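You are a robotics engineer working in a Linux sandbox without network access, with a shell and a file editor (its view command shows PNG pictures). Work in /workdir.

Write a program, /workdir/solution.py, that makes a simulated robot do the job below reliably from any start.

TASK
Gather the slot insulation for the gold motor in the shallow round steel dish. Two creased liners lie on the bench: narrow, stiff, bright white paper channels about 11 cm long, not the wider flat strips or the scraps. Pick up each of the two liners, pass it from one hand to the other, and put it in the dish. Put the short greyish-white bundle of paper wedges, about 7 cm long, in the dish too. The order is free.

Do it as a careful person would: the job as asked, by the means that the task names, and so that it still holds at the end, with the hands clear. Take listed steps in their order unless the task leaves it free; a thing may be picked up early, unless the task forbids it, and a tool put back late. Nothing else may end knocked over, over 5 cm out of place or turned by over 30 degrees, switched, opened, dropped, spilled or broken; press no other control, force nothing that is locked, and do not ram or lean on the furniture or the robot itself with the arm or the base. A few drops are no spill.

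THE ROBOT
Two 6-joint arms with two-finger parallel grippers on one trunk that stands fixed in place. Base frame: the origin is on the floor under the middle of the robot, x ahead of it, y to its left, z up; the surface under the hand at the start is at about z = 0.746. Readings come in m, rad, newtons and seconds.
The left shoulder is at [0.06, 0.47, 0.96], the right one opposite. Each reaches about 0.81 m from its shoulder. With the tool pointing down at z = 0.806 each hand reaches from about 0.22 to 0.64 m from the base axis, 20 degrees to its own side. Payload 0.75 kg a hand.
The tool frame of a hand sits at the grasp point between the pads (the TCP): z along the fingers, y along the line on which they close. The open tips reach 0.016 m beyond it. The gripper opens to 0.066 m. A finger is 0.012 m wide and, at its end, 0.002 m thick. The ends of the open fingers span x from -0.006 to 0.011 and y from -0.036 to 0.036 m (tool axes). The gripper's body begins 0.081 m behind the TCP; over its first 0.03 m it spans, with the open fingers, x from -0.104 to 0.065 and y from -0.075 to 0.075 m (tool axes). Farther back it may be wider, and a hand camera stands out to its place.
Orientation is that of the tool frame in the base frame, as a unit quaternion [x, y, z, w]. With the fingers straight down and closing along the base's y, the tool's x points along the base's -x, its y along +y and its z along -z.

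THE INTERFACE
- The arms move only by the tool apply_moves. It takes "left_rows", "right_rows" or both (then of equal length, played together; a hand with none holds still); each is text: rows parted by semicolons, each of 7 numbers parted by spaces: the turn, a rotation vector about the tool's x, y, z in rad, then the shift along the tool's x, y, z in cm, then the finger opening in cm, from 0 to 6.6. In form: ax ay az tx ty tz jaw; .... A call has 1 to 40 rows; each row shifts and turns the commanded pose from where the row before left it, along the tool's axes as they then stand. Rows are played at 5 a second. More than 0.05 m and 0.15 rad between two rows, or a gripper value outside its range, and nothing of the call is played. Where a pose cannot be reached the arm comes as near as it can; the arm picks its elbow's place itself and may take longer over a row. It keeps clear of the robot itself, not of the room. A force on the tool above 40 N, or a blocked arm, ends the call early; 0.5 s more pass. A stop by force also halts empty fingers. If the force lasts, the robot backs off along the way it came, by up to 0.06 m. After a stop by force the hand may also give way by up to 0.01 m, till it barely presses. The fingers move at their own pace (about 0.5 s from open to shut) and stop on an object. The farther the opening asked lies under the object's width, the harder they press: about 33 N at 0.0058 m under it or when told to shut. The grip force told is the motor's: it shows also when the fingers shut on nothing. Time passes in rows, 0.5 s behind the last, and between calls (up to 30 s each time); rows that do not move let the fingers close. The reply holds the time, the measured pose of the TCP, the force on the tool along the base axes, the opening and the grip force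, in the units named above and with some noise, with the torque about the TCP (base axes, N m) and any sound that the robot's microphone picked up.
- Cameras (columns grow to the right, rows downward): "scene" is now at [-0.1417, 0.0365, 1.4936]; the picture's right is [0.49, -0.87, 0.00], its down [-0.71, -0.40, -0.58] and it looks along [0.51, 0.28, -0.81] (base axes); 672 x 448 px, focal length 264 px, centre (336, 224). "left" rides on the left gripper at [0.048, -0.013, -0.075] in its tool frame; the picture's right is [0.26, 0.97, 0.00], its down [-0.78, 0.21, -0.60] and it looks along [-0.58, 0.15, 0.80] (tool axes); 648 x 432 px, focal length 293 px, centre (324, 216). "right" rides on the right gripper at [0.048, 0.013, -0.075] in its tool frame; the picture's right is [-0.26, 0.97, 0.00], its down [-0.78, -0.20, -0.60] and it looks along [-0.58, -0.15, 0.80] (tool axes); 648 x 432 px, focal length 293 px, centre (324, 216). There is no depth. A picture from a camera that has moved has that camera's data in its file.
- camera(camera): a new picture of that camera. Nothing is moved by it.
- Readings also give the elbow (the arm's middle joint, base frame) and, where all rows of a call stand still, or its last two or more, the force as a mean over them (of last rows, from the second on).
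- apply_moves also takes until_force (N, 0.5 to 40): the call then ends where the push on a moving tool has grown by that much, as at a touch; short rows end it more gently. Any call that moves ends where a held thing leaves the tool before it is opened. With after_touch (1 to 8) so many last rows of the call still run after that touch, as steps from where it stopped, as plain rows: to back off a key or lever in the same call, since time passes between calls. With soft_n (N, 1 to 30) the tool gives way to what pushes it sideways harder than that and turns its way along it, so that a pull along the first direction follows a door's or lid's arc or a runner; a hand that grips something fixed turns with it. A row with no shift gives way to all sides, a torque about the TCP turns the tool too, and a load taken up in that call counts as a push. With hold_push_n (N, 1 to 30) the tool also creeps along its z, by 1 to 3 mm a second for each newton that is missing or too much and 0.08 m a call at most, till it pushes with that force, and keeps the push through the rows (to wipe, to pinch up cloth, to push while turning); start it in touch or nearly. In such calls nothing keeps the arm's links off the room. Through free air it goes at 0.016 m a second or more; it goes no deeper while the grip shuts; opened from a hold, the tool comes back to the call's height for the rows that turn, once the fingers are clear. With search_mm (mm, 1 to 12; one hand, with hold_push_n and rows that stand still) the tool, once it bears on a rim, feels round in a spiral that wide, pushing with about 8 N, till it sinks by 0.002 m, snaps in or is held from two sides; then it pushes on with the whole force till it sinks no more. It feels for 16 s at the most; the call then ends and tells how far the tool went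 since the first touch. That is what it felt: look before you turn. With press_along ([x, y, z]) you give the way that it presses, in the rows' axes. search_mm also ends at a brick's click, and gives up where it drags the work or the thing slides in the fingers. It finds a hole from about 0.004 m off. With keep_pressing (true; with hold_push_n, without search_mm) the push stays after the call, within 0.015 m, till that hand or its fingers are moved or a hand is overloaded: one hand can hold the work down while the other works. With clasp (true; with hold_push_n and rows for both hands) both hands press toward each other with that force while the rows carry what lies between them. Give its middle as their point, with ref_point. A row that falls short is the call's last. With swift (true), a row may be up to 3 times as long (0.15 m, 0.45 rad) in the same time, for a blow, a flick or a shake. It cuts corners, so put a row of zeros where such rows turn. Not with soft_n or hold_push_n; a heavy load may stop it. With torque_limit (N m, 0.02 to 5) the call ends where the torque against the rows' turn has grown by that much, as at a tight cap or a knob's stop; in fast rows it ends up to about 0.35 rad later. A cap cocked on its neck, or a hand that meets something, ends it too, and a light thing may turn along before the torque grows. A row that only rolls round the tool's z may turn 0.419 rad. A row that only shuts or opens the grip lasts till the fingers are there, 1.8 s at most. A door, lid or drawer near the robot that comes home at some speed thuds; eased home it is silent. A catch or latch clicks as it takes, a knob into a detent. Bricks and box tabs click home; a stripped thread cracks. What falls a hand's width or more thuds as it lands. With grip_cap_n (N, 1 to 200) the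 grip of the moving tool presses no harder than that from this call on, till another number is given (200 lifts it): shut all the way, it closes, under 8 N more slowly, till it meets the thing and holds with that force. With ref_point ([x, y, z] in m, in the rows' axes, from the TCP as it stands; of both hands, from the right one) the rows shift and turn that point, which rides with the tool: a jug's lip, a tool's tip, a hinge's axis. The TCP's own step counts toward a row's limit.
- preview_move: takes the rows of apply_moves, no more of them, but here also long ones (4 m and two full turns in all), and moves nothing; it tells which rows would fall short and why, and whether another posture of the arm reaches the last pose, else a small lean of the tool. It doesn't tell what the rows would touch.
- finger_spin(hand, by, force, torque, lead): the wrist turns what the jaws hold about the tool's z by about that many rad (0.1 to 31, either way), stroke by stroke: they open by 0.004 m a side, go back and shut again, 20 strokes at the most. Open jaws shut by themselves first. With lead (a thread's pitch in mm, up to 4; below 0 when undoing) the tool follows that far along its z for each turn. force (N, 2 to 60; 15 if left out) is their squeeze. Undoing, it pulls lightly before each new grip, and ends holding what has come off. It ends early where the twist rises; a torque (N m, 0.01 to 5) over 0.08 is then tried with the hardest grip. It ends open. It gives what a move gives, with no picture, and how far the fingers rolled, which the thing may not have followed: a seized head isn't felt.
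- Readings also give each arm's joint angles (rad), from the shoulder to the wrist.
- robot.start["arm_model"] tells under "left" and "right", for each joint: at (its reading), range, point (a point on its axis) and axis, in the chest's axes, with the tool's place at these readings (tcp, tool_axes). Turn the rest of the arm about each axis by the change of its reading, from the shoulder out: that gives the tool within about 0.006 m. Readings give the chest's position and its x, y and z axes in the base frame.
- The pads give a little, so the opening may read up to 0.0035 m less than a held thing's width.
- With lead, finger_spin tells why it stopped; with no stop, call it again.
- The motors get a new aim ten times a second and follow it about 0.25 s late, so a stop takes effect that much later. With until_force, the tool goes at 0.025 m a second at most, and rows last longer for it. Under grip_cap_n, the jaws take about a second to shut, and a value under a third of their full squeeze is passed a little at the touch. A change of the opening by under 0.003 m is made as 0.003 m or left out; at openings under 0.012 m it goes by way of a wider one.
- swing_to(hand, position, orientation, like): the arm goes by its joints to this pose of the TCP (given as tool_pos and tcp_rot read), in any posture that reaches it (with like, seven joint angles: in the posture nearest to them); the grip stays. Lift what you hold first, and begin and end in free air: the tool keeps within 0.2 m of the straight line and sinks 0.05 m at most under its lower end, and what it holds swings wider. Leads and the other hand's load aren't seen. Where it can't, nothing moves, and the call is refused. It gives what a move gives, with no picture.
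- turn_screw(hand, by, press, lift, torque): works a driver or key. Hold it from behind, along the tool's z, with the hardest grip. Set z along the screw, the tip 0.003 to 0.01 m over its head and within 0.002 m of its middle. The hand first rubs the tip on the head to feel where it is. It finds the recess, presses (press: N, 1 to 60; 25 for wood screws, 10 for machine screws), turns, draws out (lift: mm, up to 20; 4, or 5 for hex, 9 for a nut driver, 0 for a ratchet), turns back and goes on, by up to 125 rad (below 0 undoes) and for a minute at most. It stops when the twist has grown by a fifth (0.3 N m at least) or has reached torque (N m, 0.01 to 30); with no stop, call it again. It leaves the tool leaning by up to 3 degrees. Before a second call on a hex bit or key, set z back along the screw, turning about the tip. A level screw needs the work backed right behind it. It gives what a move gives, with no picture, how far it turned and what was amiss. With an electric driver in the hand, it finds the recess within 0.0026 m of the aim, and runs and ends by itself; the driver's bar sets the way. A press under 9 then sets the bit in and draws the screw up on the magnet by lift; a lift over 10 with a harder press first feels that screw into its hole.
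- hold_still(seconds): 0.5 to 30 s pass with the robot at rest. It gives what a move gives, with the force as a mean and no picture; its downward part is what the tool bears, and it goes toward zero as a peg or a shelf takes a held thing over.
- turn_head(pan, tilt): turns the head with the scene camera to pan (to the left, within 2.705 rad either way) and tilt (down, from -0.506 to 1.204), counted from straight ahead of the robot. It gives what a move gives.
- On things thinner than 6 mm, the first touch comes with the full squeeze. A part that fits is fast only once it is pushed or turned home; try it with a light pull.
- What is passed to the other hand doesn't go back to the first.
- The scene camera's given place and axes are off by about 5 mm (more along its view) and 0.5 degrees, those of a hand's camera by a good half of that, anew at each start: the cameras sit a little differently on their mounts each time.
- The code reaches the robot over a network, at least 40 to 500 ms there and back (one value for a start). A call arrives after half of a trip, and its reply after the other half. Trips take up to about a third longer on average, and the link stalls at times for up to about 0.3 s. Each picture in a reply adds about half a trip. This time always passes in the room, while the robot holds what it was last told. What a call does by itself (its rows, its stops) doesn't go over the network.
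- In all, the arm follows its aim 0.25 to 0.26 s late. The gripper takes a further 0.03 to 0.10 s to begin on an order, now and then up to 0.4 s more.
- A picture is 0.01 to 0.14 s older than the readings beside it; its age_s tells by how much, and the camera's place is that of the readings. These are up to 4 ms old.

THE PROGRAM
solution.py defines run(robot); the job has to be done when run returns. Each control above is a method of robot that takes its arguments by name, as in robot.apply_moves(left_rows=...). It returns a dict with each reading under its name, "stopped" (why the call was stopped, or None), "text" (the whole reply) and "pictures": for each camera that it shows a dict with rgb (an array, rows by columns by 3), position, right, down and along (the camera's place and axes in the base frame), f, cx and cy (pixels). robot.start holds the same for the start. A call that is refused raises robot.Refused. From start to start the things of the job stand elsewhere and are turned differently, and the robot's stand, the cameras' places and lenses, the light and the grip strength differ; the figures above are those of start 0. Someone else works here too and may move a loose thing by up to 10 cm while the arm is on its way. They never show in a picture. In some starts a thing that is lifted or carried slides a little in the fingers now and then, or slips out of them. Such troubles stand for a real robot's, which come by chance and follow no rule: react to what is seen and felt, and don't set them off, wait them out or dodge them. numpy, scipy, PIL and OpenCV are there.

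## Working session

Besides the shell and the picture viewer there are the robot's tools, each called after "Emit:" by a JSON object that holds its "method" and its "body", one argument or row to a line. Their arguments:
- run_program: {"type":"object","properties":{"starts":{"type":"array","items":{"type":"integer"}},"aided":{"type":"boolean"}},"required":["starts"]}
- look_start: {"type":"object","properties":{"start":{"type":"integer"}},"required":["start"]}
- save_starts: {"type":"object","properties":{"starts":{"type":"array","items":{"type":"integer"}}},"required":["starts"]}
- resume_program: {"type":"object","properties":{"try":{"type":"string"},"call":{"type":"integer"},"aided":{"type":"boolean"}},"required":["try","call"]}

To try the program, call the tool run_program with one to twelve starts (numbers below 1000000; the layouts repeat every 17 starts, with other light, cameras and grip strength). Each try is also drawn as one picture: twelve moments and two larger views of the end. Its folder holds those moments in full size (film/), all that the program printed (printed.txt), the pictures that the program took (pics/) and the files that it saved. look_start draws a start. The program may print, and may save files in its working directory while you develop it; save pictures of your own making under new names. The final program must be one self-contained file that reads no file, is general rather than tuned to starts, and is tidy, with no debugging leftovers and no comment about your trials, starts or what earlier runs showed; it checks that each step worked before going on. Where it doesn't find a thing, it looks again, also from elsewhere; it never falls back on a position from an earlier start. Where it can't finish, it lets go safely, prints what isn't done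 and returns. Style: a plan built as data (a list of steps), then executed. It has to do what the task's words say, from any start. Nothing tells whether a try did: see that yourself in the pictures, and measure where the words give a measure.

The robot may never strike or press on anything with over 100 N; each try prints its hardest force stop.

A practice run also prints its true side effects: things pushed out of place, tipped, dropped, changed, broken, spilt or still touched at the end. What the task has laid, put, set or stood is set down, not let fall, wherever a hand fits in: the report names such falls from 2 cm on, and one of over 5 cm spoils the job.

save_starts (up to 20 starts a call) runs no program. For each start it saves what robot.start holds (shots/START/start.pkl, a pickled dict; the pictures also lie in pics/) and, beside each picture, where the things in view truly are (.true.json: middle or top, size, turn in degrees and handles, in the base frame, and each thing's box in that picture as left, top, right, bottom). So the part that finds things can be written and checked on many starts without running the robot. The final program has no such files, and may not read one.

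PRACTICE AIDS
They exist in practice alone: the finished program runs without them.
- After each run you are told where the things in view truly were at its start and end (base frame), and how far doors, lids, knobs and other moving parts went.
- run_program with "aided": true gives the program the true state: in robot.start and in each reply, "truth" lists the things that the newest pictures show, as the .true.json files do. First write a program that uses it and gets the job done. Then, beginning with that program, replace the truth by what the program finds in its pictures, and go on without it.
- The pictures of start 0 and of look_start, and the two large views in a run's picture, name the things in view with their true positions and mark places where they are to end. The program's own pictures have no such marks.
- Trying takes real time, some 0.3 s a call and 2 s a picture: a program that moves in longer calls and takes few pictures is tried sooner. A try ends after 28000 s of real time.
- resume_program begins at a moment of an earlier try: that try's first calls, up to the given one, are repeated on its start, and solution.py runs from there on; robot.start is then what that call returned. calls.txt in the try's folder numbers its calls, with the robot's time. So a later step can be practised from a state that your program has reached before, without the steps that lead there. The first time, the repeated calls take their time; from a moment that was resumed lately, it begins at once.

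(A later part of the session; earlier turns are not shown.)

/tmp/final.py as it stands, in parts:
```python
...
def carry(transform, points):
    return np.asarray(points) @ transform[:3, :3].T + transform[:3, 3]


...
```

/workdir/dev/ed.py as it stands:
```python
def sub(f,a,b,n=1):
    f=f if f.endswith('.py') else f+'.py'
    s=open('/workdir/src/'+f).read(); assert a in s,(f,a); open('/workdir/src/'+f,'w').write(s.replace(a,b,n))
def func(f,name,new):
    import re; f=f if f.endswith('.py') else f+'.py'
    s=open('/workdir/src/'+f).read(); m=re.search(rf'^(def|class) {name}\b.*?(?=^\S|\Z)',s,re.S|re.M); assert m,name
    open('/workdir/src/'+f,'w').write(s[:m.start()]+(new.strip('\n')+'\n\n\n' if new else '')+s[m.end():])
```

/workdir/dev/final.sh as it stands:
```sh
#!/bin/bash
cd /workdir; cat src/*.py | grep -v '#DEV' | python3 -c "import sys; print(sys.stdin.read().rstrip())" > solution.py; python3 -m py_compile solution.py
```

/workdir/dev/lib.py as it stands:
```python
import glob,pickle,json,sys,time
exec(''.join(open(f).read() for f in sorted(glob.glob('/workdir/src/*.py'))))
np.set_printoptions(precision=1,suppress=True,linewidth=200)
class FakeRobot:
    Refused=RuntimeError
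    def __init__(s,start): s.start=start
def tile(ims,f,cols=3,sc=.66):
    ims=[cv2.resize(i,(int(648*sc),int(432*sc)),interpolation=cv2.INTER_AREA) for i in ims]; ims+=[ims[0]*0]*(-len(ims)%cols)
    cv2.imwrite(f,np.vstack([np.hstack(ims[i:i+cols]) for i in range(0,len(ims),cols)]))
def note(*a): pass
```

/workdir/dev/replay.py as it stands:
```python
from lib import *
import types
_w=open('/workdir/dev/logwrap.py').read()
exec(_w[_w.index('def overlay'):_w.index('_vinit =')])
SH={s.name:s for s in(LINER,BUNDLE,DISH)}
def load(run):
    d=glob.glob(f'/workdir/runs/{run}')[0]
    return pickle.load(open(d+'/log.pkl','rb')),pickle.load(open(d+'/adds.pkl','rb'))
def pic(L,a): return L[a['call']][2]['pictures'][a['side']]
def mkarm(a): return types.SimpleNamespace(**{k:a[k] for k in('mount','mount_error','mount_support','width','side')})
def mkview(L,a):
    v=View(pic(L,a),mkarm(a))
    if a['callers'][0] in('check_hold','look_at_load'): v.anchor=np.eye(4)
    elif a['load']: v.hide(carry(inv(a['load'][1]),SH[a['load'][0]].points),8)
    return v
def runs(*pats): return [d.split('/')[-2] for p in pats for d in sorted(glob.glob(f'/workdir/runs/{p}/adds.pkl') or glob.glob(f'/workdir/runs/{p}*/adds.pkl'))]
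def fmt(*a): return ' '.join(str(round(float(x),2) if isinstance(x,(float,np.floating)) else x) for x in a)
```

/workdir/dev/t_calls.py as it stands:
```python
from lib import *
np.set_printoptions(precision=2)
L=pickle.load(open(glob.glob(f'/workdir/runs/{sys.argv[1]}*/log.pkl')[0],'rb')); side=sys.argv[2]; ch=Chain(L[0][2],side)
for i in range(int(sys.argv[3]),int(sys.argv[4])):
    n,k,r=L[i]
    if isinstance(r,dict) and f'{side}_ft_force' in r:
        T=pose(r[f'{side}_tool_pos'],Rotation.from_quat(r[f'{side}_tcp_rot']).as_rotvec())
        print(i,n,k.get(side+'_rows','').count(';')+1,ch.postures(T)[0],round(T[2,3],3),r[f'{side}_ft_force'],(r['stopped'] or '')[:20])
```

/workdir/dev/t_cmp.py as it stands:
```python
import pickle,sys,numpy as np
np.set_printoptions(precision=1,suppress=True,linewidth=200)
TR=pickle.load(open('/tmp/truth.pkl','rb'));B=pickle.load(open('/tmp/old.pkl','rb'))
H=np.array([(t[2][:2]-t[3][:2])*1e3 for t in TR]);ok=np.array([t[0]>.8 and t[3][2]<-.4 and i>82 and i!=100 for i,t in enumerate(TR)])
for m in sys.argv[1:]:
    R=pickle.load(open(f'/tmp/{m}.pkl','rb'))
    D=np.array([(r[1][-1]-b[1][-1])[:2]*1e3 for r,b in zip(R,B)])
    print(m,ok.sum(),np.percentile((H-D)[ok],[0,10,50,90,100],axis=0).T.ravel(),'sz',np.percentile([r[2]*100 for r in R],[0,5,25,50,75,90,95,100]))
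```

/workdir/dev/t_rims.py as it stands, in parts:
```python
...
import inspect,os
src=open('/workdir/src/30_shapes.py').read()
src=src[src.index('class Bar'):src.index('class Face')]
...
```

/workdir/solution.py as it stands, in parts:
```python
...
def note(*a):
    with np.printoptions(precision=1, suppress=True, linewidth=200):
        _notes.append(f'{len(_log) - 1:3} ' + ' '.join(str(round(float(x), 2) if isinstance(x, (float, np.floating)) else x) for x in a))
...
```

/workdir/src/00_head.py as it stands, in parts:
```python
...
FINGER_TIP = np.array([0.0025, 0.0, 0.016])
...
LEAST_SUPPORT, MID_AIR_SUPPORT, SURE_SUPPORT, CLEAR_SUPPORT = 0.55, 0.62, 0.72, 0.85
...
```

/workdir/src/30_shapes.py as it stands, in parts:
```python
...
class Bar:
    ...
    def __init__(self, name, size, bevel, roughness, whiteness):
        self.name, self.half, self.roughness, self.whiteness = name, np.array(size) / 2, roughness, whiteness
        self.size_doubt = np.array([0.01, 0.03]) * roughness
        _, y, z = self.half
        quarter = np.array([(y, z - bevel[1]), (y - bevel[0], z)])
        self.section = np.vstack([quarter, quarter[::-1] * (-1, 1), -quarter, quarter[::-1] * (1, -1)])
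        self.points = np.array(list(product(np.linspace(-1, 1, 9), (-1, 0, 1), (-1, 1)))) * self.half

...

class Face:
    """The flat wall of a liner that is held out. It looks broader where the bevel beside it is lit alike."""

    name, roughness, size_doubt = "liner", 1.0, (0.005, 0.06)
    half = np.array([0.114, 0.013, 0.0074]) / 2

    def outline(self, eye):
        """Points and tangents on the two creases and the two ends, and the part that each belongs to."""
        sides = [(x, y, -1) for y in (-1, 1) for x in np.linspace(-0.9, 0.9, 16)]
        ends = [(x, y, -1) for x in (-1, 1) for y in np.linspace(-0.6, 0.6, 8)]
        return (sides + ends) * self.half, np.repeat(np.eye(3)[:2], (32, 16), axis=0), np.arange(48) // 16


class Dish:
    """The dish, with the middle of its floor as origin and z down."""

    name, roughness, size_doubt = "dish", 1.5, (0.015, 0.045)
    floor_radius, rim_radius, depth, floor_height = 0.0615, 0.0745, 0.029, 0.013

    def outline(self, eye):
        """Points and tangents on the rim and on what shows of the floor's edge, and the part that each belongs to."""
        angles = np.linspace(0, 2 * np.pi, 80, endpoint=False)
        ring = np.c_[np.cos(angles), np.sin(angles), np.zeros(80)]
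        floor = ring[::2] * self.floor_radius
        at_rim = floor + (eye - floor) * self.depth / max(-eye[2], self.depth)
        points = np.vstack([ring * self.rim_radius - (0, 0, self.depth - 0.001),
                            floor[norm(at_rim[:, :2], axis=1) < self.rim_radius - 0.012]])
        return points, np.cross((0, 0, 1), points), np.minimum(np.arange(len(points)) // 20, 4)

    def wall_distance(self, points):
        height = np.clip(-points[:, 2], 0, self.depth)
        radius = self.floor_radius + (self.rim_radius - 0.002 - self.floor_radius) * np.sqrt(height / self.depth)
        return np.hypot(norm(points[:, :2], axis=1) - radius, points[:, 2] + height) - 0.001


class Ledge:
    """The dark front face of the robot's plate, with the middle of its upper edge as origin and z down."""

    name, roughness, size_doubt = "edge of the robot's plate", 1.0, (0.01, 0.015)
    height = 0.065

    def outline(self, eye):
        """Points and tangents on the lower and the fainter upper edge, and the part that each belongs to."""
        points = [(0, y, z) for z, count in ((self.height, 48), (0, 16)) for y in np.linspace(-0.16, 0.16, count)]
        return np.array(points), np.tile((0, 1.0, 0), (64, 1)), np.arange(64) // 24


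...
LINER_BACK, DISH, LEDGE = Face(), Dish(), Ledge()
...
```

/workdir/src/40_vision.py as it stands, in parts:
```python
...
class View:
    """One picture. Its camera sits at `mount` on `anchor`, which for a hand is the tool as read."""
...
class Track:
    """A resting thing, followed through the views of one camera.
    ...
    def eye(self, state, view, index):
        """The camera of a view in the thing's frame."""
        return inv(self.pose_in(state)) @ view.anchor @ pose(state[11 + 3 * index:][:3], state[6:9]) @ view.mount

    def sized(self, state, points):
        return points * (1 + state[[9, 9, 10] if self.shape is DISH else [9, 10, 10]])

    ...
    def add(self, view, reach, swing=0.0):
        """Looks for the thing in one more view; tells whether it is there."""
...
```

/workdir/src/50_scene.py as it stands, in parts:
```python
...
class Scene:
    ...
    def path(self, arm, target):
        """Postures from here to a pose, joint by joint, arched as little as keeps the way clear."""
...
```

```bash
cd /workdir; export OMP_NUM_THREADS=1 OPENBLAS_NUM_THREADS=1; (python3 dev/t_chan.py f5_68 > /tmp/f5.txt 2>&1 &) ; grep -B6 -A14 SETBACK runs/064_start214361/notes.txt; python3 dev/t_calls.py 064_start214361 right 72 82; python3 - <<'E'
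import pickle
L=pickle.load(open('runs/064_start214361/log.pkl','rb'))
for i in (74,75): print(i,[l for l in L[i][2]['text'].splitlines() if not l.startswith(('left','chest','head'))])
E
```

```text
 71 touch [-0.6 -0.4 -2.2] grip [ 0. -8.  0.]
 71 set [-0.6 -0.4 -2.2]
 72 closed left 13.9 16.1
 73 140s hand_over right 0
 73 meet [380.   50.  973.5] 30.0 lean -36.0
 74 travel left arch 0.0 off [-0.3 -1.3 -2.3] [-37.  -57.2 111.9  36.7 -60.3  70.1]
 75 SETBACK the right arm fell short
 75 154s withdraw
 80 travel right arch 0.0 off [-3.8  2.2  1.4] [  0.2 -95.9  92.7   0.3  93.8   0.6]
 82 165s survey
 84 survey 0 dish [556.9 -25.4 767.2] can [ 640.7 -265.5  750. ] [ 500.5 -142.3]
 84 plan 0 2.0
 84 plan 2 3.0
 84 166s hand_over right 0
 84 meet [380.   -0.  933.5] 0.0 lean -36.0
 85 travel left arch 0.0 off [ 0.1  1.8 -4.1] [-33.5 -36.1  80.3  72.  -71.6  46.8]
 86 travel right arch 0.0 off [ 2.1 -1.2 -0.9] [ 53.2 -52.9 120.5 -16.8 -68.9  96.4]
 87 #16 liner ok 0.91 d [-34.   -2.8 -21. ] r [0.8 4.3 1.6] skew [-1.2 -2.7 -1. ] sz [-0.   7.1] play [-0.1  0.1  0. ]
 89 #17 liner ok 0.94 d [-31.3   2.4 -22.8] r [1.  3.6 0.8] skew [-0.7 -1.6 -1.1] sz [-0.1 10.6] play [-0.3 -0.  -0.5]
 91 #18 liner ok 0.73 d [-25.3   7.5 -21.7] r [-0.9  0.5 -1.8] skew [-2.6 -2.3 -2.3] sz [-0.1 15.7] play [ 0.3 -0.4 -0.5]
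 95 take [-0.3 -0.4  0.4] [ 0.  -0.1 -0. ]
72 apply_moves 1 [-0.   -1.67  1.61 -0.    1.62 -0.01] 1.08 [2.0, -0.5, 5.6] 
73 apply_moves 1 [-0.   -1.67  1.61 -0.    1.62 -0.01] 1.08 [1.8, -0.5, 5.1] 
74 apply_moves 1 [-0.   -1.67  1.61 -0.    1.62 -0.01] 1.08 [2.1, -1.8, 4.9] 
75 apply_moves 35 [ 0.38 -1.22  1.67 -0.41  0.02  0.99] 1.026 [1.3, 2.6, 4.8] 
76 hold_still 1 [ 0.38 -1.22  1.67 -0.53  0.02  1.11] 1.027 [1.3, 4.3, 5.3] 
77 apply_moves 2 [ 0.38 -1.21  1.67 -0.55  0.02  1.14] 1.026 [1.0, 3.6, 4.3] 
78 apply_moves 5 [ 0.39 -1.46  1.87 -0.18  0.06  0.78] 1.058 [12.7, 5.3, -0.2] 
79 swing_to 1 [ 0.39 -1.46  1.87 -0.14  0.07  0.74] 1.055 [4.9, 3.0, -5.4] 
80 apply_moves 21 [ 0.   -1.67  1.62  0.01  1.64  0.01] 1.081 [-1.8, 0.2, -10.1] 
81 swing_to 1 [ 0.   -1.67  1.62 -0.    1.62  0.  ] 1.081 [0.7, -0.5, 6.3] 
74 ['time_s: 149.1', 'right_tool_pos: [0.3308, -0.471, 1.0805]', 'right_tcp_rot: [-0.002, 1.0, -0.002, 0.001]', 'right_ft_force: [2.1, -1.8, 4.9]', 'right_ft_torque: [0.05, -0.33, 0.03]', 'right_grip_width: 0.066', 'right_grip_force: 0.1', 'right_joint angles: [-0.002, -0.291, 0.0, 1.81, -0.003, 1.621, -0.007]', 'right_elbow: [0.0311, -0.4702, 1.2641]']
75 ['time_s: 153.6', 'right_tool_pos: [0.5761, -0.2664, 1.0265]', 'right_tcp_rot: [0.09, 0.847, 0.24, 0.466]', 'right_ft_force: [1.3, 2.6, 4.8]', 'right_ft_torque: [-0.23, 0.25, -0.11]', 'right_grip_width: 0.066', 'right_grip_force: 0.0', 'right_joint angles: [0.379, 0.159, 0.0, 1.861, -0.422, 0.021, 1.007]', 'right_elbow: [0.159, -0.431, 1.2471]', "right hand out of reach, approached as far as the arm can: row 19 (row 19: the arm can't take that pose from this posture; short by 0.018 m and 0.07 rad)", "right joints allow a turn about the tool's z of: [3.84, -5.236]"]
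```

```bash
cd /workdir; for i in $(seq 57); do pgrep -f t_chan.py >/dev/null || break; sleep 10; done; cat /tmp/f5.txt; python3 dev/t_cmp.py old far f5_68
```

```text
support [[64.6 88.4 93.3 95.5]
 [73.  84.5 90.6 93.9]
 [70.2 76.1 82.1 86. ]] time 5.362730087317462
0 027_start10009#17 [93.7 95.6 87.4] [ 1.1 -0.7  0.2  0.1] 2nd [0.8 0.3] sz -8 held [16.4 -7.4]
13 028_start204#20 [98.8 98.5 86. ] [ 5.3 -1.4  0.7  2.3] 2nd [ 5.6 -1.3] sz -7 held [-9.5  2.8]
20 028_start215#9 [64.6 95.9 91.7] [ 26.4 -22.4   8.7  -6.6] 2nd [ 26.9 -22.8] sz -7 held [ 5.4 -1.8]
46 035_start4004#9 [93.8 97.8 80.4] [ 4.4 -3.3  2.3  1.1] 2nd [ 4.2 -3.8] sz -6 held [-0.2  0.9]
48 035_start4005#9 [92.4 88.4 86. ] [ 5.1 -0.7  0.4  0.8] 2nd [ 5.6 -2.9] sz -10 held [ 8.9 -2.5]
49 035_start4005#20 [94.2 84.8 72.4] [ 5.3 -3.   1.8  1.1] 2nd [ 4. -5.] sz -6 held [ 4.9 -2.1]
51 035_start4006#20 [81.5 96.1 80.8] [ 7.  -4.1  2.3  3.1] 2nd [ 5.1 -2.2] sz -5 held [ 2.  -1.8]
58 036_start4009#29 [94.8 78.7 79.8] [ 5.2 -2.3  0.8  0.4] 2nd [ 5.5 -4.1] sz -3 held [ 6.  -2.9]
66 037_start4011#20 [93.7 95.8 84.7] [ 9.8 -4.6  0.2 -1.1] 2nd [ 9.9 -4.7] sz -5 held [ 8.8 -0.6]
68 037_start4012#20 [96.9 98.4 97.5] [ 2.7 -1.6  0.4  0.8] 2nd [ 2.8 -0.8] sz -7 held [23.1 -8.3]
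71 037_start4014#9 [89.9 90.7 77.6] [ 4.7 -0.2 -1.6 -0.1] 2nd [ 5.7 -1.7] sz -5 held [ 1. -0.]
79 037_start4018#9 [96.5 83.3 83.4] [ 2.5 -3.7  1.1 -1.4] 2nd [ 2.5 -3.8] sz -5 held [-0.1 -0.3]
99 038_start797829#17 [91.7 92.5 86.8] [ 7.2 -1.9  0.9  1. ] 2nd [0.3 1.3] sz 14 held [ 8.6 -2.6]
114 039_start50416#22 [97.8 96.2 81.9] [ 5.7 -3.1  1.5  0.9] 2nd [ 6.1 -3.3] sz -3 held [ 0.5 -0.9]
124 039_start700501#20 [96.6 92.2 86.4] [ 4.7 -1.7 -0.9 -0.3] 2nd [ 6.4 -3.3] sz -5 held [0.7 3.8]
133 046_start63872#17 [95.  96.7 75.9] [ 4.5 -2.6  1.6  0.8] 2nd [ 5.3 -3.5] sz -4 held [ 2.9 -2. ]
134 046_start63872#36 [97.9 95.7 79.3] [ 5.  -3.   1.9  1. ] 2nd [ 3.5 -1.2] sz 12 held [ 5.8 -4. ]
138 047_start272#36 [96.7 91.2 81.5] [-5.4  2.1 -1.3  1. ] 2nd [-4.6 -0.3] sz -10 held [-3.5 -0.3]
142 047_start63872#17 [96.  96.9 76.8] [ 4.4 -2.5  1.6  1. ] 2nd [ 4.8 -3.1] sz -3 held [ 3.  -1.3]
147 047_start700501#20 [91.8 95.9 86.5] [ 6.5 -2.7 -0.3 -0.3] 2nd [ 7.7 -4.3] sz -4 held [ 4.5 -2.3]
152 048_start63872#65 [97.1 98.8 94.8] [ 4.2 -2.7  1.7  2.8] 2nd [ 4.5 -3.2] sz -7 held [ 3.8 -3.2]
156 049_start420106#55 [95.5 97.6 86.4] [ 5.5 -1.7 -0.4 -0.3] 2nd [ 8.8 -5.6] sz -7 held [ 4.2 -2.4]
159 049_start7#13 [90.  95.7 82.9] [ 3.4 -3.2  1.5  0.3] 2nd [ 2.9 -2.9] sz -4 held [ 2.1 -3.2]
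170 058_start223#17 [94.9 93.1 83.3] [ 6.2 -2.2  0.9  1.1] 2nd [ 9.1 -3.9] sz -3 held [ 3.1 -0.8]
188 059_start50371#0 [94.6 97.2 85.7] [19.2 -8.2  2.1  5.1] 2nd [19.6 -7.5] sz -9 held [15.6 -8.2]
old 53 [-4.7 -2.2  0.7  4.8 15.6 -8.2 -2.7 -1.1  1.3  3.8] sz [-10.5  -9.2  -8.   -7.   -5.2  -2.6   8.5  15.7]
far 53 [-5.7 -3.  -0.8  2.6  6.  -4.5 -1.7  0.1  1.9  4. ] sz [-11.4  -9.6  -8.   -6.7  -5.1  -3.9  -2.1  17.2]
f5_68 53 [-5.6 -3.1 -0.7  2.3  6.6 -4.5 -1.9 -0.2  2.1  3.9] sz [-10.4  -8.7  -7.5  -6.2  -4.5  -1.6  12.8  19.1]
```

```bash
cd /workdir; cat > dev/t_held.py <<'E'
from replay import *
from multiprocessing import Pool
T=pickle.load(open('/tmp/takes.pkl','rb'));TR=pickle.load(open('/tmp/truth.pkl','rb'))
def one(i):
    t=T[i];p,a=t['held'];v=View(p,mkarm(a));v.anchor=np.eye(4)
    tr=Track(LINER_BACK,inv(t['grip']),(0.008,0.0003,0.003),(0.04,0.08,0.02),skew_doubt=0.003)
    s=tr.add(v,0.012) and tr.support>SURE_SUPPORT
    return s,tr.support,(carry(inv(tr.pose),FINGER_TIP)-carry(t['grip'],FINGER_TIP))*1e3
with Pool(2) as p:R=p.map(one,range(len(T)))
D=np.array([r[2] for r in R if r[0]]);print(len(D),np.percentile(D,[0,5,50,95,100],axis=0).T)
for i,r in enumerate(R):
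    if r[0] and abs(r[2][0])>5:print(i,T[i]['name'],round(r[1],2),r[2],'held',(TR[i][2][:2]-TR[i][3][:2])*1e3)
E
export OMP_NUM_THREADS=1 OPENBLAS_NUM_THREADS=1; grep -c stretches src/30_shapes.py; python3 dev/t_held.py
python3 - <<'E'
import sys; sys.path.insert(0,'dev')
from ed import sub,func
func('30_shapes','Face','''
class Face:
    """The flat wall of a liner that is held out. It looks broader where the bevel beside it is lit alike."""

    name, roughness, size_doubt, girth_axes = "liner", 1.0, (0.005, 0.06), (0, 1, 0)
    half = np.array([0.114, 0.013, 0.0068]) / 2

    def outline(self, eye):
        """Points and tangents on the two creases and the two ends, and the part that each belongs to.

        Where `eye` looks into the channel, the end of the wall behind shows as well.
        """
        sides = [(x, y, -1) for y in (-1, 1) for x in np.linspace(-0.9, 0.9, 16)]
        ends = [(x, y, -1) for x in (-1, 1) for y in np.linspace(-0.6, 0.6, 8)]
        if eye[0] - self.half[0] > -0.3 * eye[2]:
            ends += [(1, y, 1) for y in np.linspace(-0.6, 0.6, 5)]
        tangents = np.repeat(np.eye(3)[:2], (len(sides), len(ends)), axis=0)
        return (sides + ends) * self.half, tangents, np.minimum(np.arange(len(tangents)) // 16, 2)
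''')
sub('30_shapes','''        self.size_doubt = np.array([0.01, 0.03]) * roughness
''','''        self.size_doubt, self.girth_axes = np.array([0.01, 0.03]) * roughness, (0, 1, 1)
''')
sub('30_shapes','name, roughness, size_doubt = "dish", 1.5, (0.015, 0.045)','name, roughness, size_doubt, girth_axes = "dish", 1.5, (0.015, 0.045), (0, 0, 1)')
sub('30_shapes','''name, roughness, size_doubt = "edge of the robot's plate", 1.0, (0.01, 0.015)''','''name, roughness, size_doubt, girth_axes = "edge of the robot's plate", 1.0, (0.01, 0.015), (0, 1, 1)''')
sub('40_vision','return points * (1 + state[[9, 9, 10] if self.shape is DISH else [9, 10, 10]])','return points * (1 + np.where(self.shape.girth_axes, state[10], state[9]))')
E
grep -n "LINER_BACK" src/*; python3 dev/t_held.py
```

```text
0
186 [[-5.6 -3.5 -0.9  2.8  6.1]
 [-0.4 -0.2  0.   0.2  0.4]
 [-3.2 -1.5  0.1  1.7  2.2]]
48 035_start4005#9 0.92 [ 6.1  0.  -0.8] held [ 8.9 -2.5]
54 035_start4008#9 0.98 [ 5.8 -0.2 -1.3] held [ 7.5 -3.4]
167 050_start3001#36 0.97 [-5.6  0.  -1.5] held [ 0.5 -3.5]
src/30_shapes.py:88:LINER_BACK, DISH, LEDGE = Face(), Dish(), Ledge()
src/40_vision.py:185:        nods = spread(swing * (self.shape is LINER_BACK), 0.07)
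src/40_vision.py:196:            found, rise = view.snap(match.pixels, match.normals, reach, innermost=self.shape is LINER_BACK)
src/70_steps.py:118:    if not seen or track.shape is LINER_BACK and track.support < MID_AIR_SUPPORT:
src/70_steps.py:146:        shape = LINER_BACK if thing.passed_to is arm else LINER
src/70_steps.py:235:        track = Track(LINER_BACK, offered, (0.02, 0.02, 0.02), (0.07, 0.07, 0.07))
182 [[-5.4 -3.2 -0.7  3.3  7.6]
 [-0.3 -0.2  0.   0.2  0.3]
 [-2.8 -1.5  0.4  2.1  2.8]]
48 035_start4005#9 0.89 [ 7.6  0.  -1.5] held [ 8.9 -2.5]
167 050_start3001#36 0.97 [-5.4  0.  -1.2] held [ 0.5 -3.5]
```

```bash
cd /workdir; rm -rf bak/src_065; cp -r src bak/src_065; bash dev/final.sh; grep -c "note(\|#DEV" solution.py; awk 'length>120' solution.py | wc -l; wc -l solution.py; cp solution.py bak/solution_final_065.py; md5sum solution.py
```

```text
0
0
1691 solution.py
0722dc8a8a3171b9df1fcbd2b9380eb3  solution.py
```

Emit:
{"method": "run_program", "body": {
  "starts": [917801,313900,144102,244310,703988,312587,565568,540227,134111,404920,560518,738875]
}}

```text
start 917801: the program ran to its end; ended at 440 s after 222 calls; force stops 0; side effects: none; picture: runs/065_start917801/film.png
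truly, at the start (base frame, m): creased slot liner middle [0.344, 0.164, 0.758], turned -64.0 degrees; steel parts dish middle [0.516, 0.127, 0.775], turned -92.0 degrees; creased slot liner middle [0.289, 0.003, 0.758], turned -137.0 degrees; short wedge bundle middle [0.501, -0.075, 0.761], turned 95.0 degrees; open varnish can middle [0.654, -0.169, 0.839], turned 115.0 degrees; paper scrap middle [0.654, 0.023, 0.755], turned 95.0 degrees; paper offcut middle [0.671, 0.053, 0.755], its own corners [[0.657, 0.058, 0.755], [0.66, 0.042, 0.755], [0.685, 0.048, 0.755], [0.682, 0.063, 0.755]], 100% lying open; red wire offcut middle [0.709, -0.024, 0.756], turned 95.0 degrees; white wire offcut middle [0.639, -0.292, 0.756], turned 95.0 degrees
truly, at the end (base frame, m): creased slot liner middle [0.511, 0.115, 0.771], turned 69.0 degrees; steel parts dish middle [0.516, 0.127, 0.775], turned -92.0 degrees; creased slot liner middle [0.523, 0.139, 0.771], turned 68.0 degrees; short wedge bundle middle [0.51, 0.117, 0.783], turned -156.0 degrees; flat liner blank middle [0.548, -0.437, 0.755], its own corners [[0.562, -0.38, 0.755], [0.528, -0.382, 0.755], [0.533, -0.494, 0.755], [0.567, -0.492, 0.755]], 100% lying open; flat liner blank middle [0.559, -0.572, 0.755], its own corners [[0.568, -0.514, 0.755], [0.534, -0.518, 0.755], [0.549, -0.629, 0.755], [0.583, -0.625, 0.755]], 100% lying open
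Both liners and the wedge bundle are in the dish.

start 313900: the program ran to its end; ended at 289 s after 149 calls; force stops 0; side effects: none; picture: runs/065_start313900/film.png
truly, at the start (base frame, m): creased slot liner middle [0.3, 0.048, 0.759], turned 12.0 degrees; steel parts dish middle [0.51, -0.028, 0.776], turned 91.0 degrees; creased slot liner middle [0.279, -0.102, 0.759], turned 163.0 degrees; short wedge bundle middle [0.486, -0.178, 0.762], turned 91.0 degrees; open varnish can middle [0.633, -0.283, 0.841], turned 111.0 degrees; white wire offcut middle [0.61, -0.404, 0.757], turned 91.0 degrees
truly, at the end (base frame, m): creased slot liner middle [0.519, -0.037, 0.772], turned 130.0 degrees; steel parts dish middle [0.51, -0.028, 0.776], turned 91.0 degrees; creased slot liner middle [0.502, -0.018, 0.772], turned -50.0 degrees; short wedge bundle middle [0.501, -0.036, 0.784], turned 131.0 degrees; flat liner blank middle [0.508, -0.543, 0.756], its own corners [[0.526, -0.487, 0.756], [0.492, -0.486, 0.756], [0.49, -0.598, 0.756], [0.524, -0.599, 0.756]], 100% lying open; flat liner blank middle [0.51, -0.678, 0.756], its own corners [[0.523, -0.621, 0.756], [0.489, -0.623, 0.756], [0.496, -0.735, 0.756], [0.53, -0.732, 0.756]], 100% lying open; white wire offcut middle [0.61, -0.404, 0.757], turned 91.0 degrees; wooden tamping stick middle [0.62, -0.538, 0.762], turned 75.0 degrees; open varnish can middle [0.633, -0.283, 0.841], turned 111.0 degrees
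Both liners and the wedge bundle are in the dish.

start 144102: the program ran to its end; ended at 302 s after 148 calls; force stops 0; side effects: none; picture: runs/065_start144102/film.png
truly, at the start (base frame, m): creased slot liner middle [0.402, 0.172, 0.76], turned -133.0 degrees; steel parts dish middle [0.571, -0.04, 0.777], turned 60.0 degrees; creased slot liner middle [0.391, -0.024, 0.76], turned -110.0 degrees; short wedge bundle middle [0.423, -0.22, 0.763], turned 84.0 degrees; open varnish can middle [0.555, -0.343, 0.841], turned 104.0 degrees; paper scrap middle [0.593, -0.154, 0.757], turned 84.0 degrees; red wire offcut middle [0.637, -0.211, 0.758], turned 84.0 degrees; paper offcut middle [0.615, -0.128, 0.757], its own corners [[0.602, -0.121, 0.756], [0.602, -0.137, 0.756], [0.628, -0.136, 0.756], [0.627, -0.12, 0.756]], 100% lying open; white wire offcut middle [0.517, -0.46, 0.758], turned 84.0 degrees; flat steel bar middle [0.578, -0.449, 0.762], turned 137.0 degrees
truly, at the end (base frame, m): creased slot liner middle [0.58, -0.05, 0.773], turned -60.0 degrees; steel parts dish middle [0.571, -0.04, 0.777], turned 60.0 degrees; creased slot liner middle [0.566, -0.031, 0.773], turned -61.0 degrees; short wedge bundle middle [0.56, -0.052, 0.785], turned 129.0 degrees; flat liner blank middle [0.399, -0.585, 0.757], its own corners [[0.424, -0.532, 0.756], [0.391, -0.527, 0.756], [0.374, -0.638, 0.756], [0.408, -0.643, 0.757]], 100% lying open; open varnish can middle [0.555, -0.343, 0.841], turned 104.0 degrees; white wire offcut middle [0.517, -0.46, 0.758], turned 84.0 degrees; wooden tamping stick middle [0.511, -0.595, 0.763], turned 68.0 degrees; flat steel bar middle [0.578, -0.449, 0.762], turned 137.0 degrees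; flat liner blank middle [0.384, -0.719, 0.757], its own corners [[0.404, -0.664, 0.756], [0.371, -0.662, 0.756], [0.364, -0.774, 0.756], [0.398, -0.776, 0.756]], 100% lying open
Both liners and the wedge bundle are in the dish.

start 244310: the program ran to its end; ended at 359 s after 184 calls; force stops 0; side effects: none; picture: runs/065_start244310/film.png
truly, at the start (base frame, m): creased slot liner middle [0.357, 0.262, 0.75], turned -147.0 degrees; steel parts dish middle [0.52, 0.126, 0.767], turned -10.0 degrees; creased slot liner middle [0.352, 0.055, 0.75], turned -82.0 degrees; short wedge bundle middle [0.42, -0.114, 0.753], turned 89.0 degrees; open varnish can middle [0.563, -0.224, 0.831], turned 109.0 degrees; paper scrap middle [0.583, -0.033, 0.747], turned 89.0 degrees; paper offcut middle [0.603, -0.005, 0.746], its own corners [[0.589, 0.001, 0.746], [0.591, -0.014, 0.746], [0.617, -0.012, 0.746], [0.615, 0.004, 0.746]], 100% lying open; red wire offcut middle [0.633, -0.086, 0.748], turned 89.0 degrees; white wire offcut middle [0.536, -0.344, 0.747], turned 89.0 degrees; paper scrap middle [0.539, 0.44, 0.747], turned 89.0 degrees; flat steel bar middle [0.595, -0.328, 0.751], turned 143.0 degrees
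truly, at the end (base frame, m): creased slot liner middle [0.52, 0.119, 0.769], turned -44.0 degrees; steel parts dish middle [0.519, 0.126, 0.767], turned -8.0 degrees; creased slot liner middle [0.521, 0.136, 0.763], turned -110.0 degrees; short wedge bundle middle [0.519, 0.123, 0.78], turned -121.0 degrees; flat liner blank middle [0.429, -0.48, 0.747], its own corners [[0.45, -0.425, 0.746], [0.416, -0.423, 0.746], [0.409, -0.535, 0.746], [0.443, -0.536, 0.746]], 100% lying open; flat liner blank middle [0.427, -0.615, 0.747], its own corners [[0.442, -0.558, 0.746], [0.408, -0.559, 0.746], [0.411, -0.671, 0.746], [0.445, -0.67, 0.746]], 100% lying open; wooden tamping stick middle [0.542, -0.479, 0.753], turned 73.0 degrees; white wire offcut middle [0.536, -0.344, 0.747], turned 89.0 degrees; open varnish can middle [0.563, -0.224, 0.831], turned 109.0 degrees; flux tin lid middle [0.657, -0.59, 0.801], turned -111.0 degrees; flat steel bar middle [0.595, -0.328, 0.751], turned 143.0 degrees
Setback in put_in_dish: the right arm fell short
Both liners and the wedge bundle are in the dish.

start 703988: the program ran to its end; ended at 315 s after 152 calls; force stops 0; side effects: none; picture: runs/065_start703988/film.png
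truly, at the start (base frame, m): creased slot liner middle [0.387, 0.096, 0.755], turned -20.0 degrees; steel parts dish middle [0.531, -0.024, 0.772], turned -94.0 degrees; creased slot liner middle [0.292, -0.048, 0.755], turned -61.0 degrees; short wedge bundle middle [0.415, -0.241, 0.758], turned 83.0 degrees; open varnish can middle [0.547, -0.364, 0.836], turned 103.0 degrees; paper scrap middle [0.585, -0.175, 0.752], turned 83.0 degrees; red wire offcut middle [0.629, -0.233, 0.753], turned 83.0 degrees; paper offcut middle [0.608, -0.15, 0.751], its own corners [[0.595, -0.142, 0.751], [0.595, -0.158, 0.751], [0.621, -0.157, 0.751], [0.62, -0.141, 0.751]], 100% lying open; white wire offcut middle [0.508, -0.481, 0.752], turned 83.0 degrees; flat steel bar middle [0.569, -0.471, 0.756], turned 137.0 degrees; paper scrap middle [0.586, 0.3, 0.752], turned 83.0 degrees
truly, at the end (base frame, m): creased slot liner middle [0.542, -0.034, 0.768], turned 129.0 degrees; steel parts dish middle [0.532, -0.024, 0.772], turned -94.0 degrees; creased slot liner middle [0.534, -0.023, 0.774], turned 42.0 degrees; short wedge bundle middle [0.522, -0.031, 0.784], turned 134.0 degrees; open varnish can middle [0.547, -0.364, 0.836], turned 103.0 degrees; flat liner blank middle [0.389, -0.605, 0.752], its own corners [[0.415, -0.553, 0.751], [0.381, -0.547, 0.751], [0.364, -0.658, 0.751], [0.398, -0.663, 0.751]], 100% lying open; white wire offcut middle [0.508, -0.481, 0.752], turned 83.0 degrees; wooden tamping stick middle [0.501, -0.616, 0.758], turned 68.0 degrees; flat steel bar middle [0.569, -0.471, 0.756], turned 137.0 degrees; flat liner blank middle [0.374, -0.739, 0.752], its own corners [[0.394, -0.685, 0.751], [0.36, -0.682, 0.751], [0.353, -0.794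, 0.751], [0.387, -0.796, 0.751]], 100% lying open
Both liners and the wedge bundle are in the dish.

start 312587: the program ran to its end; ended at 290 s after 137 calls; force stops 0; side effects: none; picture: runs/065_start312587/film.png
truly, at the start (base frame, m): creased slot liner middle [0.33, 0.139, 0.756], turned -111.0 degrees; steel parts dish middle [0.558, -0.027, 0.773], turned -107.0 degrees; creased slot liner middle [0.38, 0.046, 0.756], turned 88.0 degrees; short wedge bundle middle [0.501, -0.143, 0.759], turned 86.0 degrees
truly, at the end (base frame, m): creased slot liner middle [0.566, -0.037, 0.769], turned -49.0 degrees; steel parts dish middle [0.558, -0.027, 0.773], turned -107.0 degrees; creased slot liner middle [0.552, -0.019, 0.769], turned 131.0 degrees; short wedge bundle middle [0.547, -0.039, 0.78], turned 131.0 degrees; flat liner blank middle [0.492, -0.509, 0.753], its own corners [[0.515, -0.455, 0.752], [0.481, -0.451, 0.752], [0.469, -0.562, 0.752], [0.503, -0.566, 0.752]], 100% lying open; flat liner blank middle [0.483, -0.643, 0.753], its own corners [[0.501, -0.588, 0.752], [0.467, -0.587, 0.752], [0.465, -0.699, 0.752], [0.499, -0.7, 0.752]], 100% lying open; wooden tamping stick middle [0.604, -0.514, 0.759], turned 71.0 degrees; white wire offcut middle [0.605, -0.379, 0.753], turned 86.0 degrees
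Both liners and the wedge bundle are in the dish.

start 565568: the program ran to its end; ended at 309 s after 141 calls; force stops 0; side effects: none; picture: runs/065_start565568/film.png
truly, at the start (base frame, m): creased slot liner middle [0.3, 0.048, 0.748], turned 12.0 degrees; steel parts dish middle [0.51, -0.028, 0.765], turned 91.0 degrees; creased slot liner middle [0.279, -0.102, 0.748], turned 163.0 degrees; short wedge bundle middle [0.486, -0.178, 0.751], turned 91.0 degrees; open varnish can middle [0.633, -0.283, 0.829], turned 111.0 degrees; white wire offcut middle [0.61, -0.404, 0.746], turned 91.0 degrees; flat liner blank middle [0.508, -0.543, 0.745], its own corners [[0.526, -0.487, 0.744], [0.492, -0.486, 0.744], [0.49, -0.598, 0.744], [0.524, -0.599, 0.744]], 100% lying open; flat steel bar middle [0.669, -0.386, 0.75], turned 145.0 degrees; paper offcut middle [0.666, -0.063, 0.745], its own corners [[0.652, -0.057, 0.744], [0.654, -0.072, 0.744], [0.679, -0.069, 0.744], [0.677, -0.053, 0.744]], 100% lying open; red wire offcut middle [0.698, -0.142, 0.746], turned 91.0 degrees
truly, at the end (base frame, m): creased slot liner middle [0.518, -0.034, 0.761], turned 131.0 degrees; steel parts dish middle [0.51, -0.028, 0.765], turned 91.0 degrees; creased slot liner middle [0.503, -0.017, 0.761], turned -50.0 degrees; short wedge bundle middle [0.508, -0.03, 0.772], turned 130.0 degrees; flat liner blank middle [0.508, -0.543, 0.745], its own corners [[0.526, -0.487, 0.744], [0.492, -0.486, 0.744], [0.49, -0.598, 0.744], [0.524, -0.599, 0.744]], 100% lying open; flat liner blank middle [0.51, -0.678, 0.745], its own corners [[0.523, -0.621, 0.744], [0.489, -0.623, 0.744], [0.496, -0.735, 0.744], [0.53, -0.732, 0.744]], 100%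 lying open; white wire offcut middle [0.61, -0.404, 0.746], turned 91.0 degrees; wooden tamping stick middle [0.62, -0.538, 0.751], turned 75.0 degrees; open varnish can middle [0.633, -0.283, 0.829], turned 111.0 degrees
Both liners and the wedge bundle are in the dish.

start 540227: the program ran to its end; ended at 330 s after 138 calls; force stops 0; side effects: none; picture: runs/065_start540227/film.png
truly, at the start (base frame, m): creased slot liner middle [0.387, 0.096, 0.757], turned -20.0 degrees; steel parts dish middle [0.531, -0.024, 0.774], turned -94.0 degrees; creased slot liner middle [0.292, -0.048, 0.757], turned -61.0 degrees; short wedge bundle middle [0.415, -0.241, 0.76], turned 83.0 degrees; open varnish can middle [0.547, -0.364, 0.839], turned 103.0 degrees; paper scrap middle [0.541, 0.111, 0.755], turned 83.0 degrees; paper scrap middle [0.585, -0.175, 0.754], turned 83.0 degrees; paper offcut middle [0.608, -0.15, 0.754], its own corners [[0.595, -0.142, 0.754], [0.595, -0.158, 0.754], [0.621, -0.157, 0.754], [0.62, -0.141, 0.754]], 100% lying open; red wire offcut middle [0.629, -0.233, 0.755], turned 83.0 degrees; paper scrap middle [0.586, 0.3, 0.755], turned 83.0 degrees; white wire offcut middle [0.508, -0.481, 0.755], turned 83.0 degrees; flat steel bar middle [0.569, -0.471, 0.759], turned 137.0 degrees
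truly, at the end (base frame, m): creased slot liner middle [0.542, -0.033, 0.77], turned 131.0 degrees; steel parts dish middle [0.531, -0.024, 0.774], turned -94.0 degrees; creased slot liner middle [0.54, -0.027, 0.778], turned -143.0 degrees; short wedge bundle middle [0.499, -0.002, 0.782], turned 138.0 degrees; open varnish can middle [0.547, -0.364, 0.839], turned 103.0 degrees; flat liner blank middle [0.389, -0.605, 0.754], its own corners [[0.415, -0.553, 0.754], [0.381, -0.547, 0.754], [0.364, -0.658, 0.754], [0.398, -0.663, 0.754]], 100% lying open; white wire offcut middle [0.508, -0.481, 0.755], turned 83.0 degrees; wooden tamping stick middle [0.501, -0.616, 0.76], turned 68.0 degrees; flat steel bar middle [0.569, -0.471, 0.759], turned 137.0 degrees; flat liner blank middle [0.374, -0.739, 0.754], its own corners [[0.394, -0.685, 0.754], [0.36, -0.682, 0.754], [0.353, -0.794, 0.754], [0.387, -0.796, 0.754]], 100% lying open
Both liners and the wedge bundle are in the dish.

start 134111: the program ran to its end; ended at 432 s after 218 calls; force stops 0; side effects: none; picture: runs/065_start134111/film.png
truly, at the start (base frame, m): creased slot liner middle [0.362, 0.814, 0.764], turned -75.0 degrees; steel parts dish middle [0.568, 0.761, 0.781], turned 19.0 degrees; creased slot liner middle [0.509, 0.617, 0.764], turned -115.0 degrees; short wedge bundle middle [0.664, 0.625, 0.767], turned 139.0 degrees
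truly, at the end (base frame, m): creased slot liner middle [0.573, 0.749, 0.777], turned -70.0 degrees; steel parts dish middle [0.568, 0.761, 0.781], turned 19.0 degrees; creased slot liner middle [0.561, 0.775, 0.777], turned -71.0 degrees; short wedge bundle middle [0.561, 0.76, 0.788], turned 159.0 degrees
Both liners and the wedge bundle are in the dish.

start 404920: the program ran to its end; ended at 276 s after 143 calls; force stops 0; side effects: none; picture: runs/065_start404920/film.png
truly, at the start (base frame, m): creased slot liner middle [0.401, 0.115, 0.756], turned 133.0 degrees; steel parts dish middle [0.591, -0.012, 0.774], turned 87.0 degrees; creased slot liner middle [0.305, -0.017, 0.756], turned -124.0 degrees; short wedge bundle middle [0.521, -0.168, 0.76], turned 88.0 degrees; open varnish can middle [0.663, -0.28, 0.838], turned 108.0 degrees
truly, at the end (base frame, m): creased slot liner middle [0.592, -0.01, 0.77], turned 128.0 degrees; steel parts dish middle [0.591, -0.012, 0.774], turned 87.0 degrees; creased slot liner middle [0.594, -0.017, 0.775], turned -49.0 degrees; short wedge bundle middle [0.59, -0.019, 0.786], turned 131.0 degrees; flat liner blank middle [0.526, -0.533, 0.753], its own corners [[0.547, -0.478, 0.753], [0.513, -0.476, 0.753], [0.505, -0.588, 0.753], [0.539, -0.59, 0.753]], 100% lying open; flat liner blank middle [0.521, -0.668, 0.753], its own corners [[0.537, -0.612, 0.753], [0.503, -0.612, 0.753], [0.505, -0.724, 0.753], [0.539, -0.724, 0.753]], 100% lying open; wooden tamping stick middle [0.638, -0.534, 0.76], turned 73.0 degrees
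Both liners and the wedge bundle are in the dish.

start 560518: the program ran to its end; ended at 832 s after 316 calls; force stops 0; side effects: none; picture: runs/065_start560518/film.png
truly, at the start (base frame, m): creased slot liner middle [0.398, 0.083, 0.744], turned 101.0 degrees; steel parts dish middle [0.482, -0.049, 0.761], turned 80.0 degrees; creased slot liner middle [0.24, 0.034, 0.744], turned -138.0 degrees; short wedge bundle middle [0.417, -0.188, 0.747], turned 85.0 degrees; paper scrap middle [0.535, 0.167, 0.742], turned 85.0 degrees; open varnish can middle [0.552, -0.308, 0.825], turned 105.0 degrees; paper scrap middle [0.586, -0.118, 0.741], turned 85.0 degrees; red wire offcut middle [0.631, -0.174, 0.742], turned 85.0 degrees; paper offcut middle [0.608, -0.092, 0.741], its own corners [[0.595, -0.084, 0.74], [0.595, -0.1, 0.74], [0.621, -0.099, 0.74], [0.62, -0.083, 0.74]], 100% lying open; white wire offcut middle [0.516, -0.425, 0.742], turned 85.0 degrees; flat steel bar middle [0.577, -0.414, 0.746], turned 139.0 degrees; flat liner blank middle [0.401, -0.553, 0.741], its own corners [[0.425, -0.499, 0.74], [0.391, -0.495, 0.74], [0.377, -0.606, 0.74], [0.41, -0.61, 0.741]], 100% lying open
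truly, at the end (base frame, m): creased slot liner middle [0.491, -0.058, 0.757], turned 124.0 degrees; steel parts dish middle [0.482, -0.049, 0.761], turned 80.0 degrees; creased slot liner middle [0.308, -0.054, 0.748], turned -173.0 degrees; short wedge bundle middle [0.457, -0.043, 0.766], turned 177.0 degrees; flat liner blank middle [0.388, -0.687, 0.741], its own corners [[0.407, -0.632, 0.74], [0.373, -0.631, 0.74], [0.369, -0.742, 0.74], [0.403, -0.744, 0.74]], 100% lying open; flat liner blank middle [0.401, -0.553, 0.741], its own corners [[0.425, -0.499, 0.74], [0.391, -0.495, 0.74], [0.377, -0.606, 0.74], [0.41, -0.61, 0.741]], 100% lying open; wooden tamping stick middle [0.513, -0.56, 0.747], turned 69.0 degrees
Setback in hand_over: the liner is not where the left hand looked for it
Setback in hand_over: the liner has rolled in the right hand
Setback in pick_up: the liner is not where the left hand looked for it
Setback in pick_up: the liner is not where the left hand looked for it
Setback in pick_up: the liner is not where the left hand looked for it
Setback in pick_up: the liner is not where the left hand looked for it
Not done: a liner is not in the dish; a liner was not passed over.

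start 738875: the program ran to its end; ended at 347 s after 163 calls; force stops 0; side effects: none; picture: runs/065_start738875/film.png
truly, at the start (base frame, m): creased slot liner middle [0.241, 0.123, 0.744], turned -5.0 degrees; steel parts dish middle [0.473, 0.001, 0.761], turned 161.0 degrees; creased slot liner middle [0.238, -0.048, 0.744], turned 77.0 degrees; short wedge bundle middle [0.432, -0.173, 0.747], turned 91.0 degrees; paper scrap middle [0.507, 0.193, 0.742], turned 91.0 degrees; paper offcut middle [0.61, -0.055, 0.741], its own corners [[0.596, -0.049, 0.741], [0.599, -0.065, 0.741], [0.624, -0.061, 0.741], [0.621, -0.045, 0.741]], 100% lying open; paper scrap middle [0.591, -0.084, 0.741], turned 91.0 degrees; open varnish can middle [0.58, -0.276, 0.825], turned 111.0 degrees; red wire offcut middle [0.643, -0.135, 0.742], turned 91.0 degrees; crumpled paper scrap middle [0.768, 0.113, 0.742], turned 111.0 degrees
truly, at the end (base frame, m): creased slot liner middle [0.475, 0.005, 0.764], turned -41.0 degrees; steel parts dish middle [0.473, 0.001, 0.761], turned 161.0 degrees; creased slot liner middle [0.486, 0.014, 0.757], turned -130.0 degrees; short wedge bundle middle [0.466, -0.001, 0.773], turned 140.0 degrees; flat liner blank middle [0.458, -0.537, 0.741], its own corners [[0.476, -0.481, 0.741], [0.442, -0.481, 0.741], [0.44, -0.593, 0.741], [0.474, -0.593, 0.741]], 100% lying open; wooden tamping stick middle [0.57, -0.532, 0.747], turned 76.0 degrees; flat liner blank middle [0.461, -0.672, 0.741], its own corners [[0.474, -0.615, 0.741], [0.44, -0.618, 0.741], [0.448, -0.729, 0.741], [0.482, -0.727, 0.741]], 100% lying open; white wire offcut middle [0.558, -0.397, 0.742], turned 91.0 degrees; open varnish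 can middle [0.58, -0.276, 0.825], turned 111.0 degrees
Setback in pick_up: the liner has left the left hand
Both liners and the wedge bundle are in the dish.
```

```bash
cd /workdir && md5sum solution.py bak/solution_final_065.py && ls runs | tail -15 && ls runs/065_start560518 runs/065_start560518/pics | head -80
```

```text
0722dc8a8a3171b9df1fcbd2b9380eb3  solution.py
0722dc8a8a3171b9df1fcbd2b9380eb3  bak/solution_final_065.py
064_start214361
064_start50371
064_start978764
065_start134111
065_start144102
065_start244310
065_start312587
065_start313900
065_start404920
065_start540227
065_start560518
065_start565568
065_start703988
065_start738875
065_start917801
runs/065_start560518:
calls.txt
film
film.png
pics
printed.txt
solution.py

runs/065_start560518/pics:
000_left.json
000_left.png
000_right.json
000_right.png
000_scene.json
000_scene.png
002_left.json
002_left.png
004_right.json
004_right.png
007_scene.json
007_scene.png
010_left.json
010_left.png
012_left.json
012_left.png
016_left.json
016_left.png
021_left.json
021_left.png
030_right.json
030_right.png
034_right.json
034_right.png
036_right.json
036_right.png
048_right.json
048_right.png
049_right.json
049_right.png
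051_right.json
051_right.png
054_right.json
054_right.png
070_right.json
070_right.png
073_right.json
073_right.png
076_right.json
076_right.png
085_right.json
085_right.png
091_left.json
091_left.png
094_left.json
094_left.png
096_left.json
096_left.png
107_scene.json
107_scene.png
108_right.json
108_right.png
114_scene.json
114_scene.png
123_scene.json
123_scene.png
146_scene.json
146_scene.png
148_scene.json
148_scene.png
150_left.json
150_left.png
160_scene.json
160_scene.png
162_left.json
162_left.png
172_scene.json
172_scene.png
174_left.json
174_left.png
176_left.json
```

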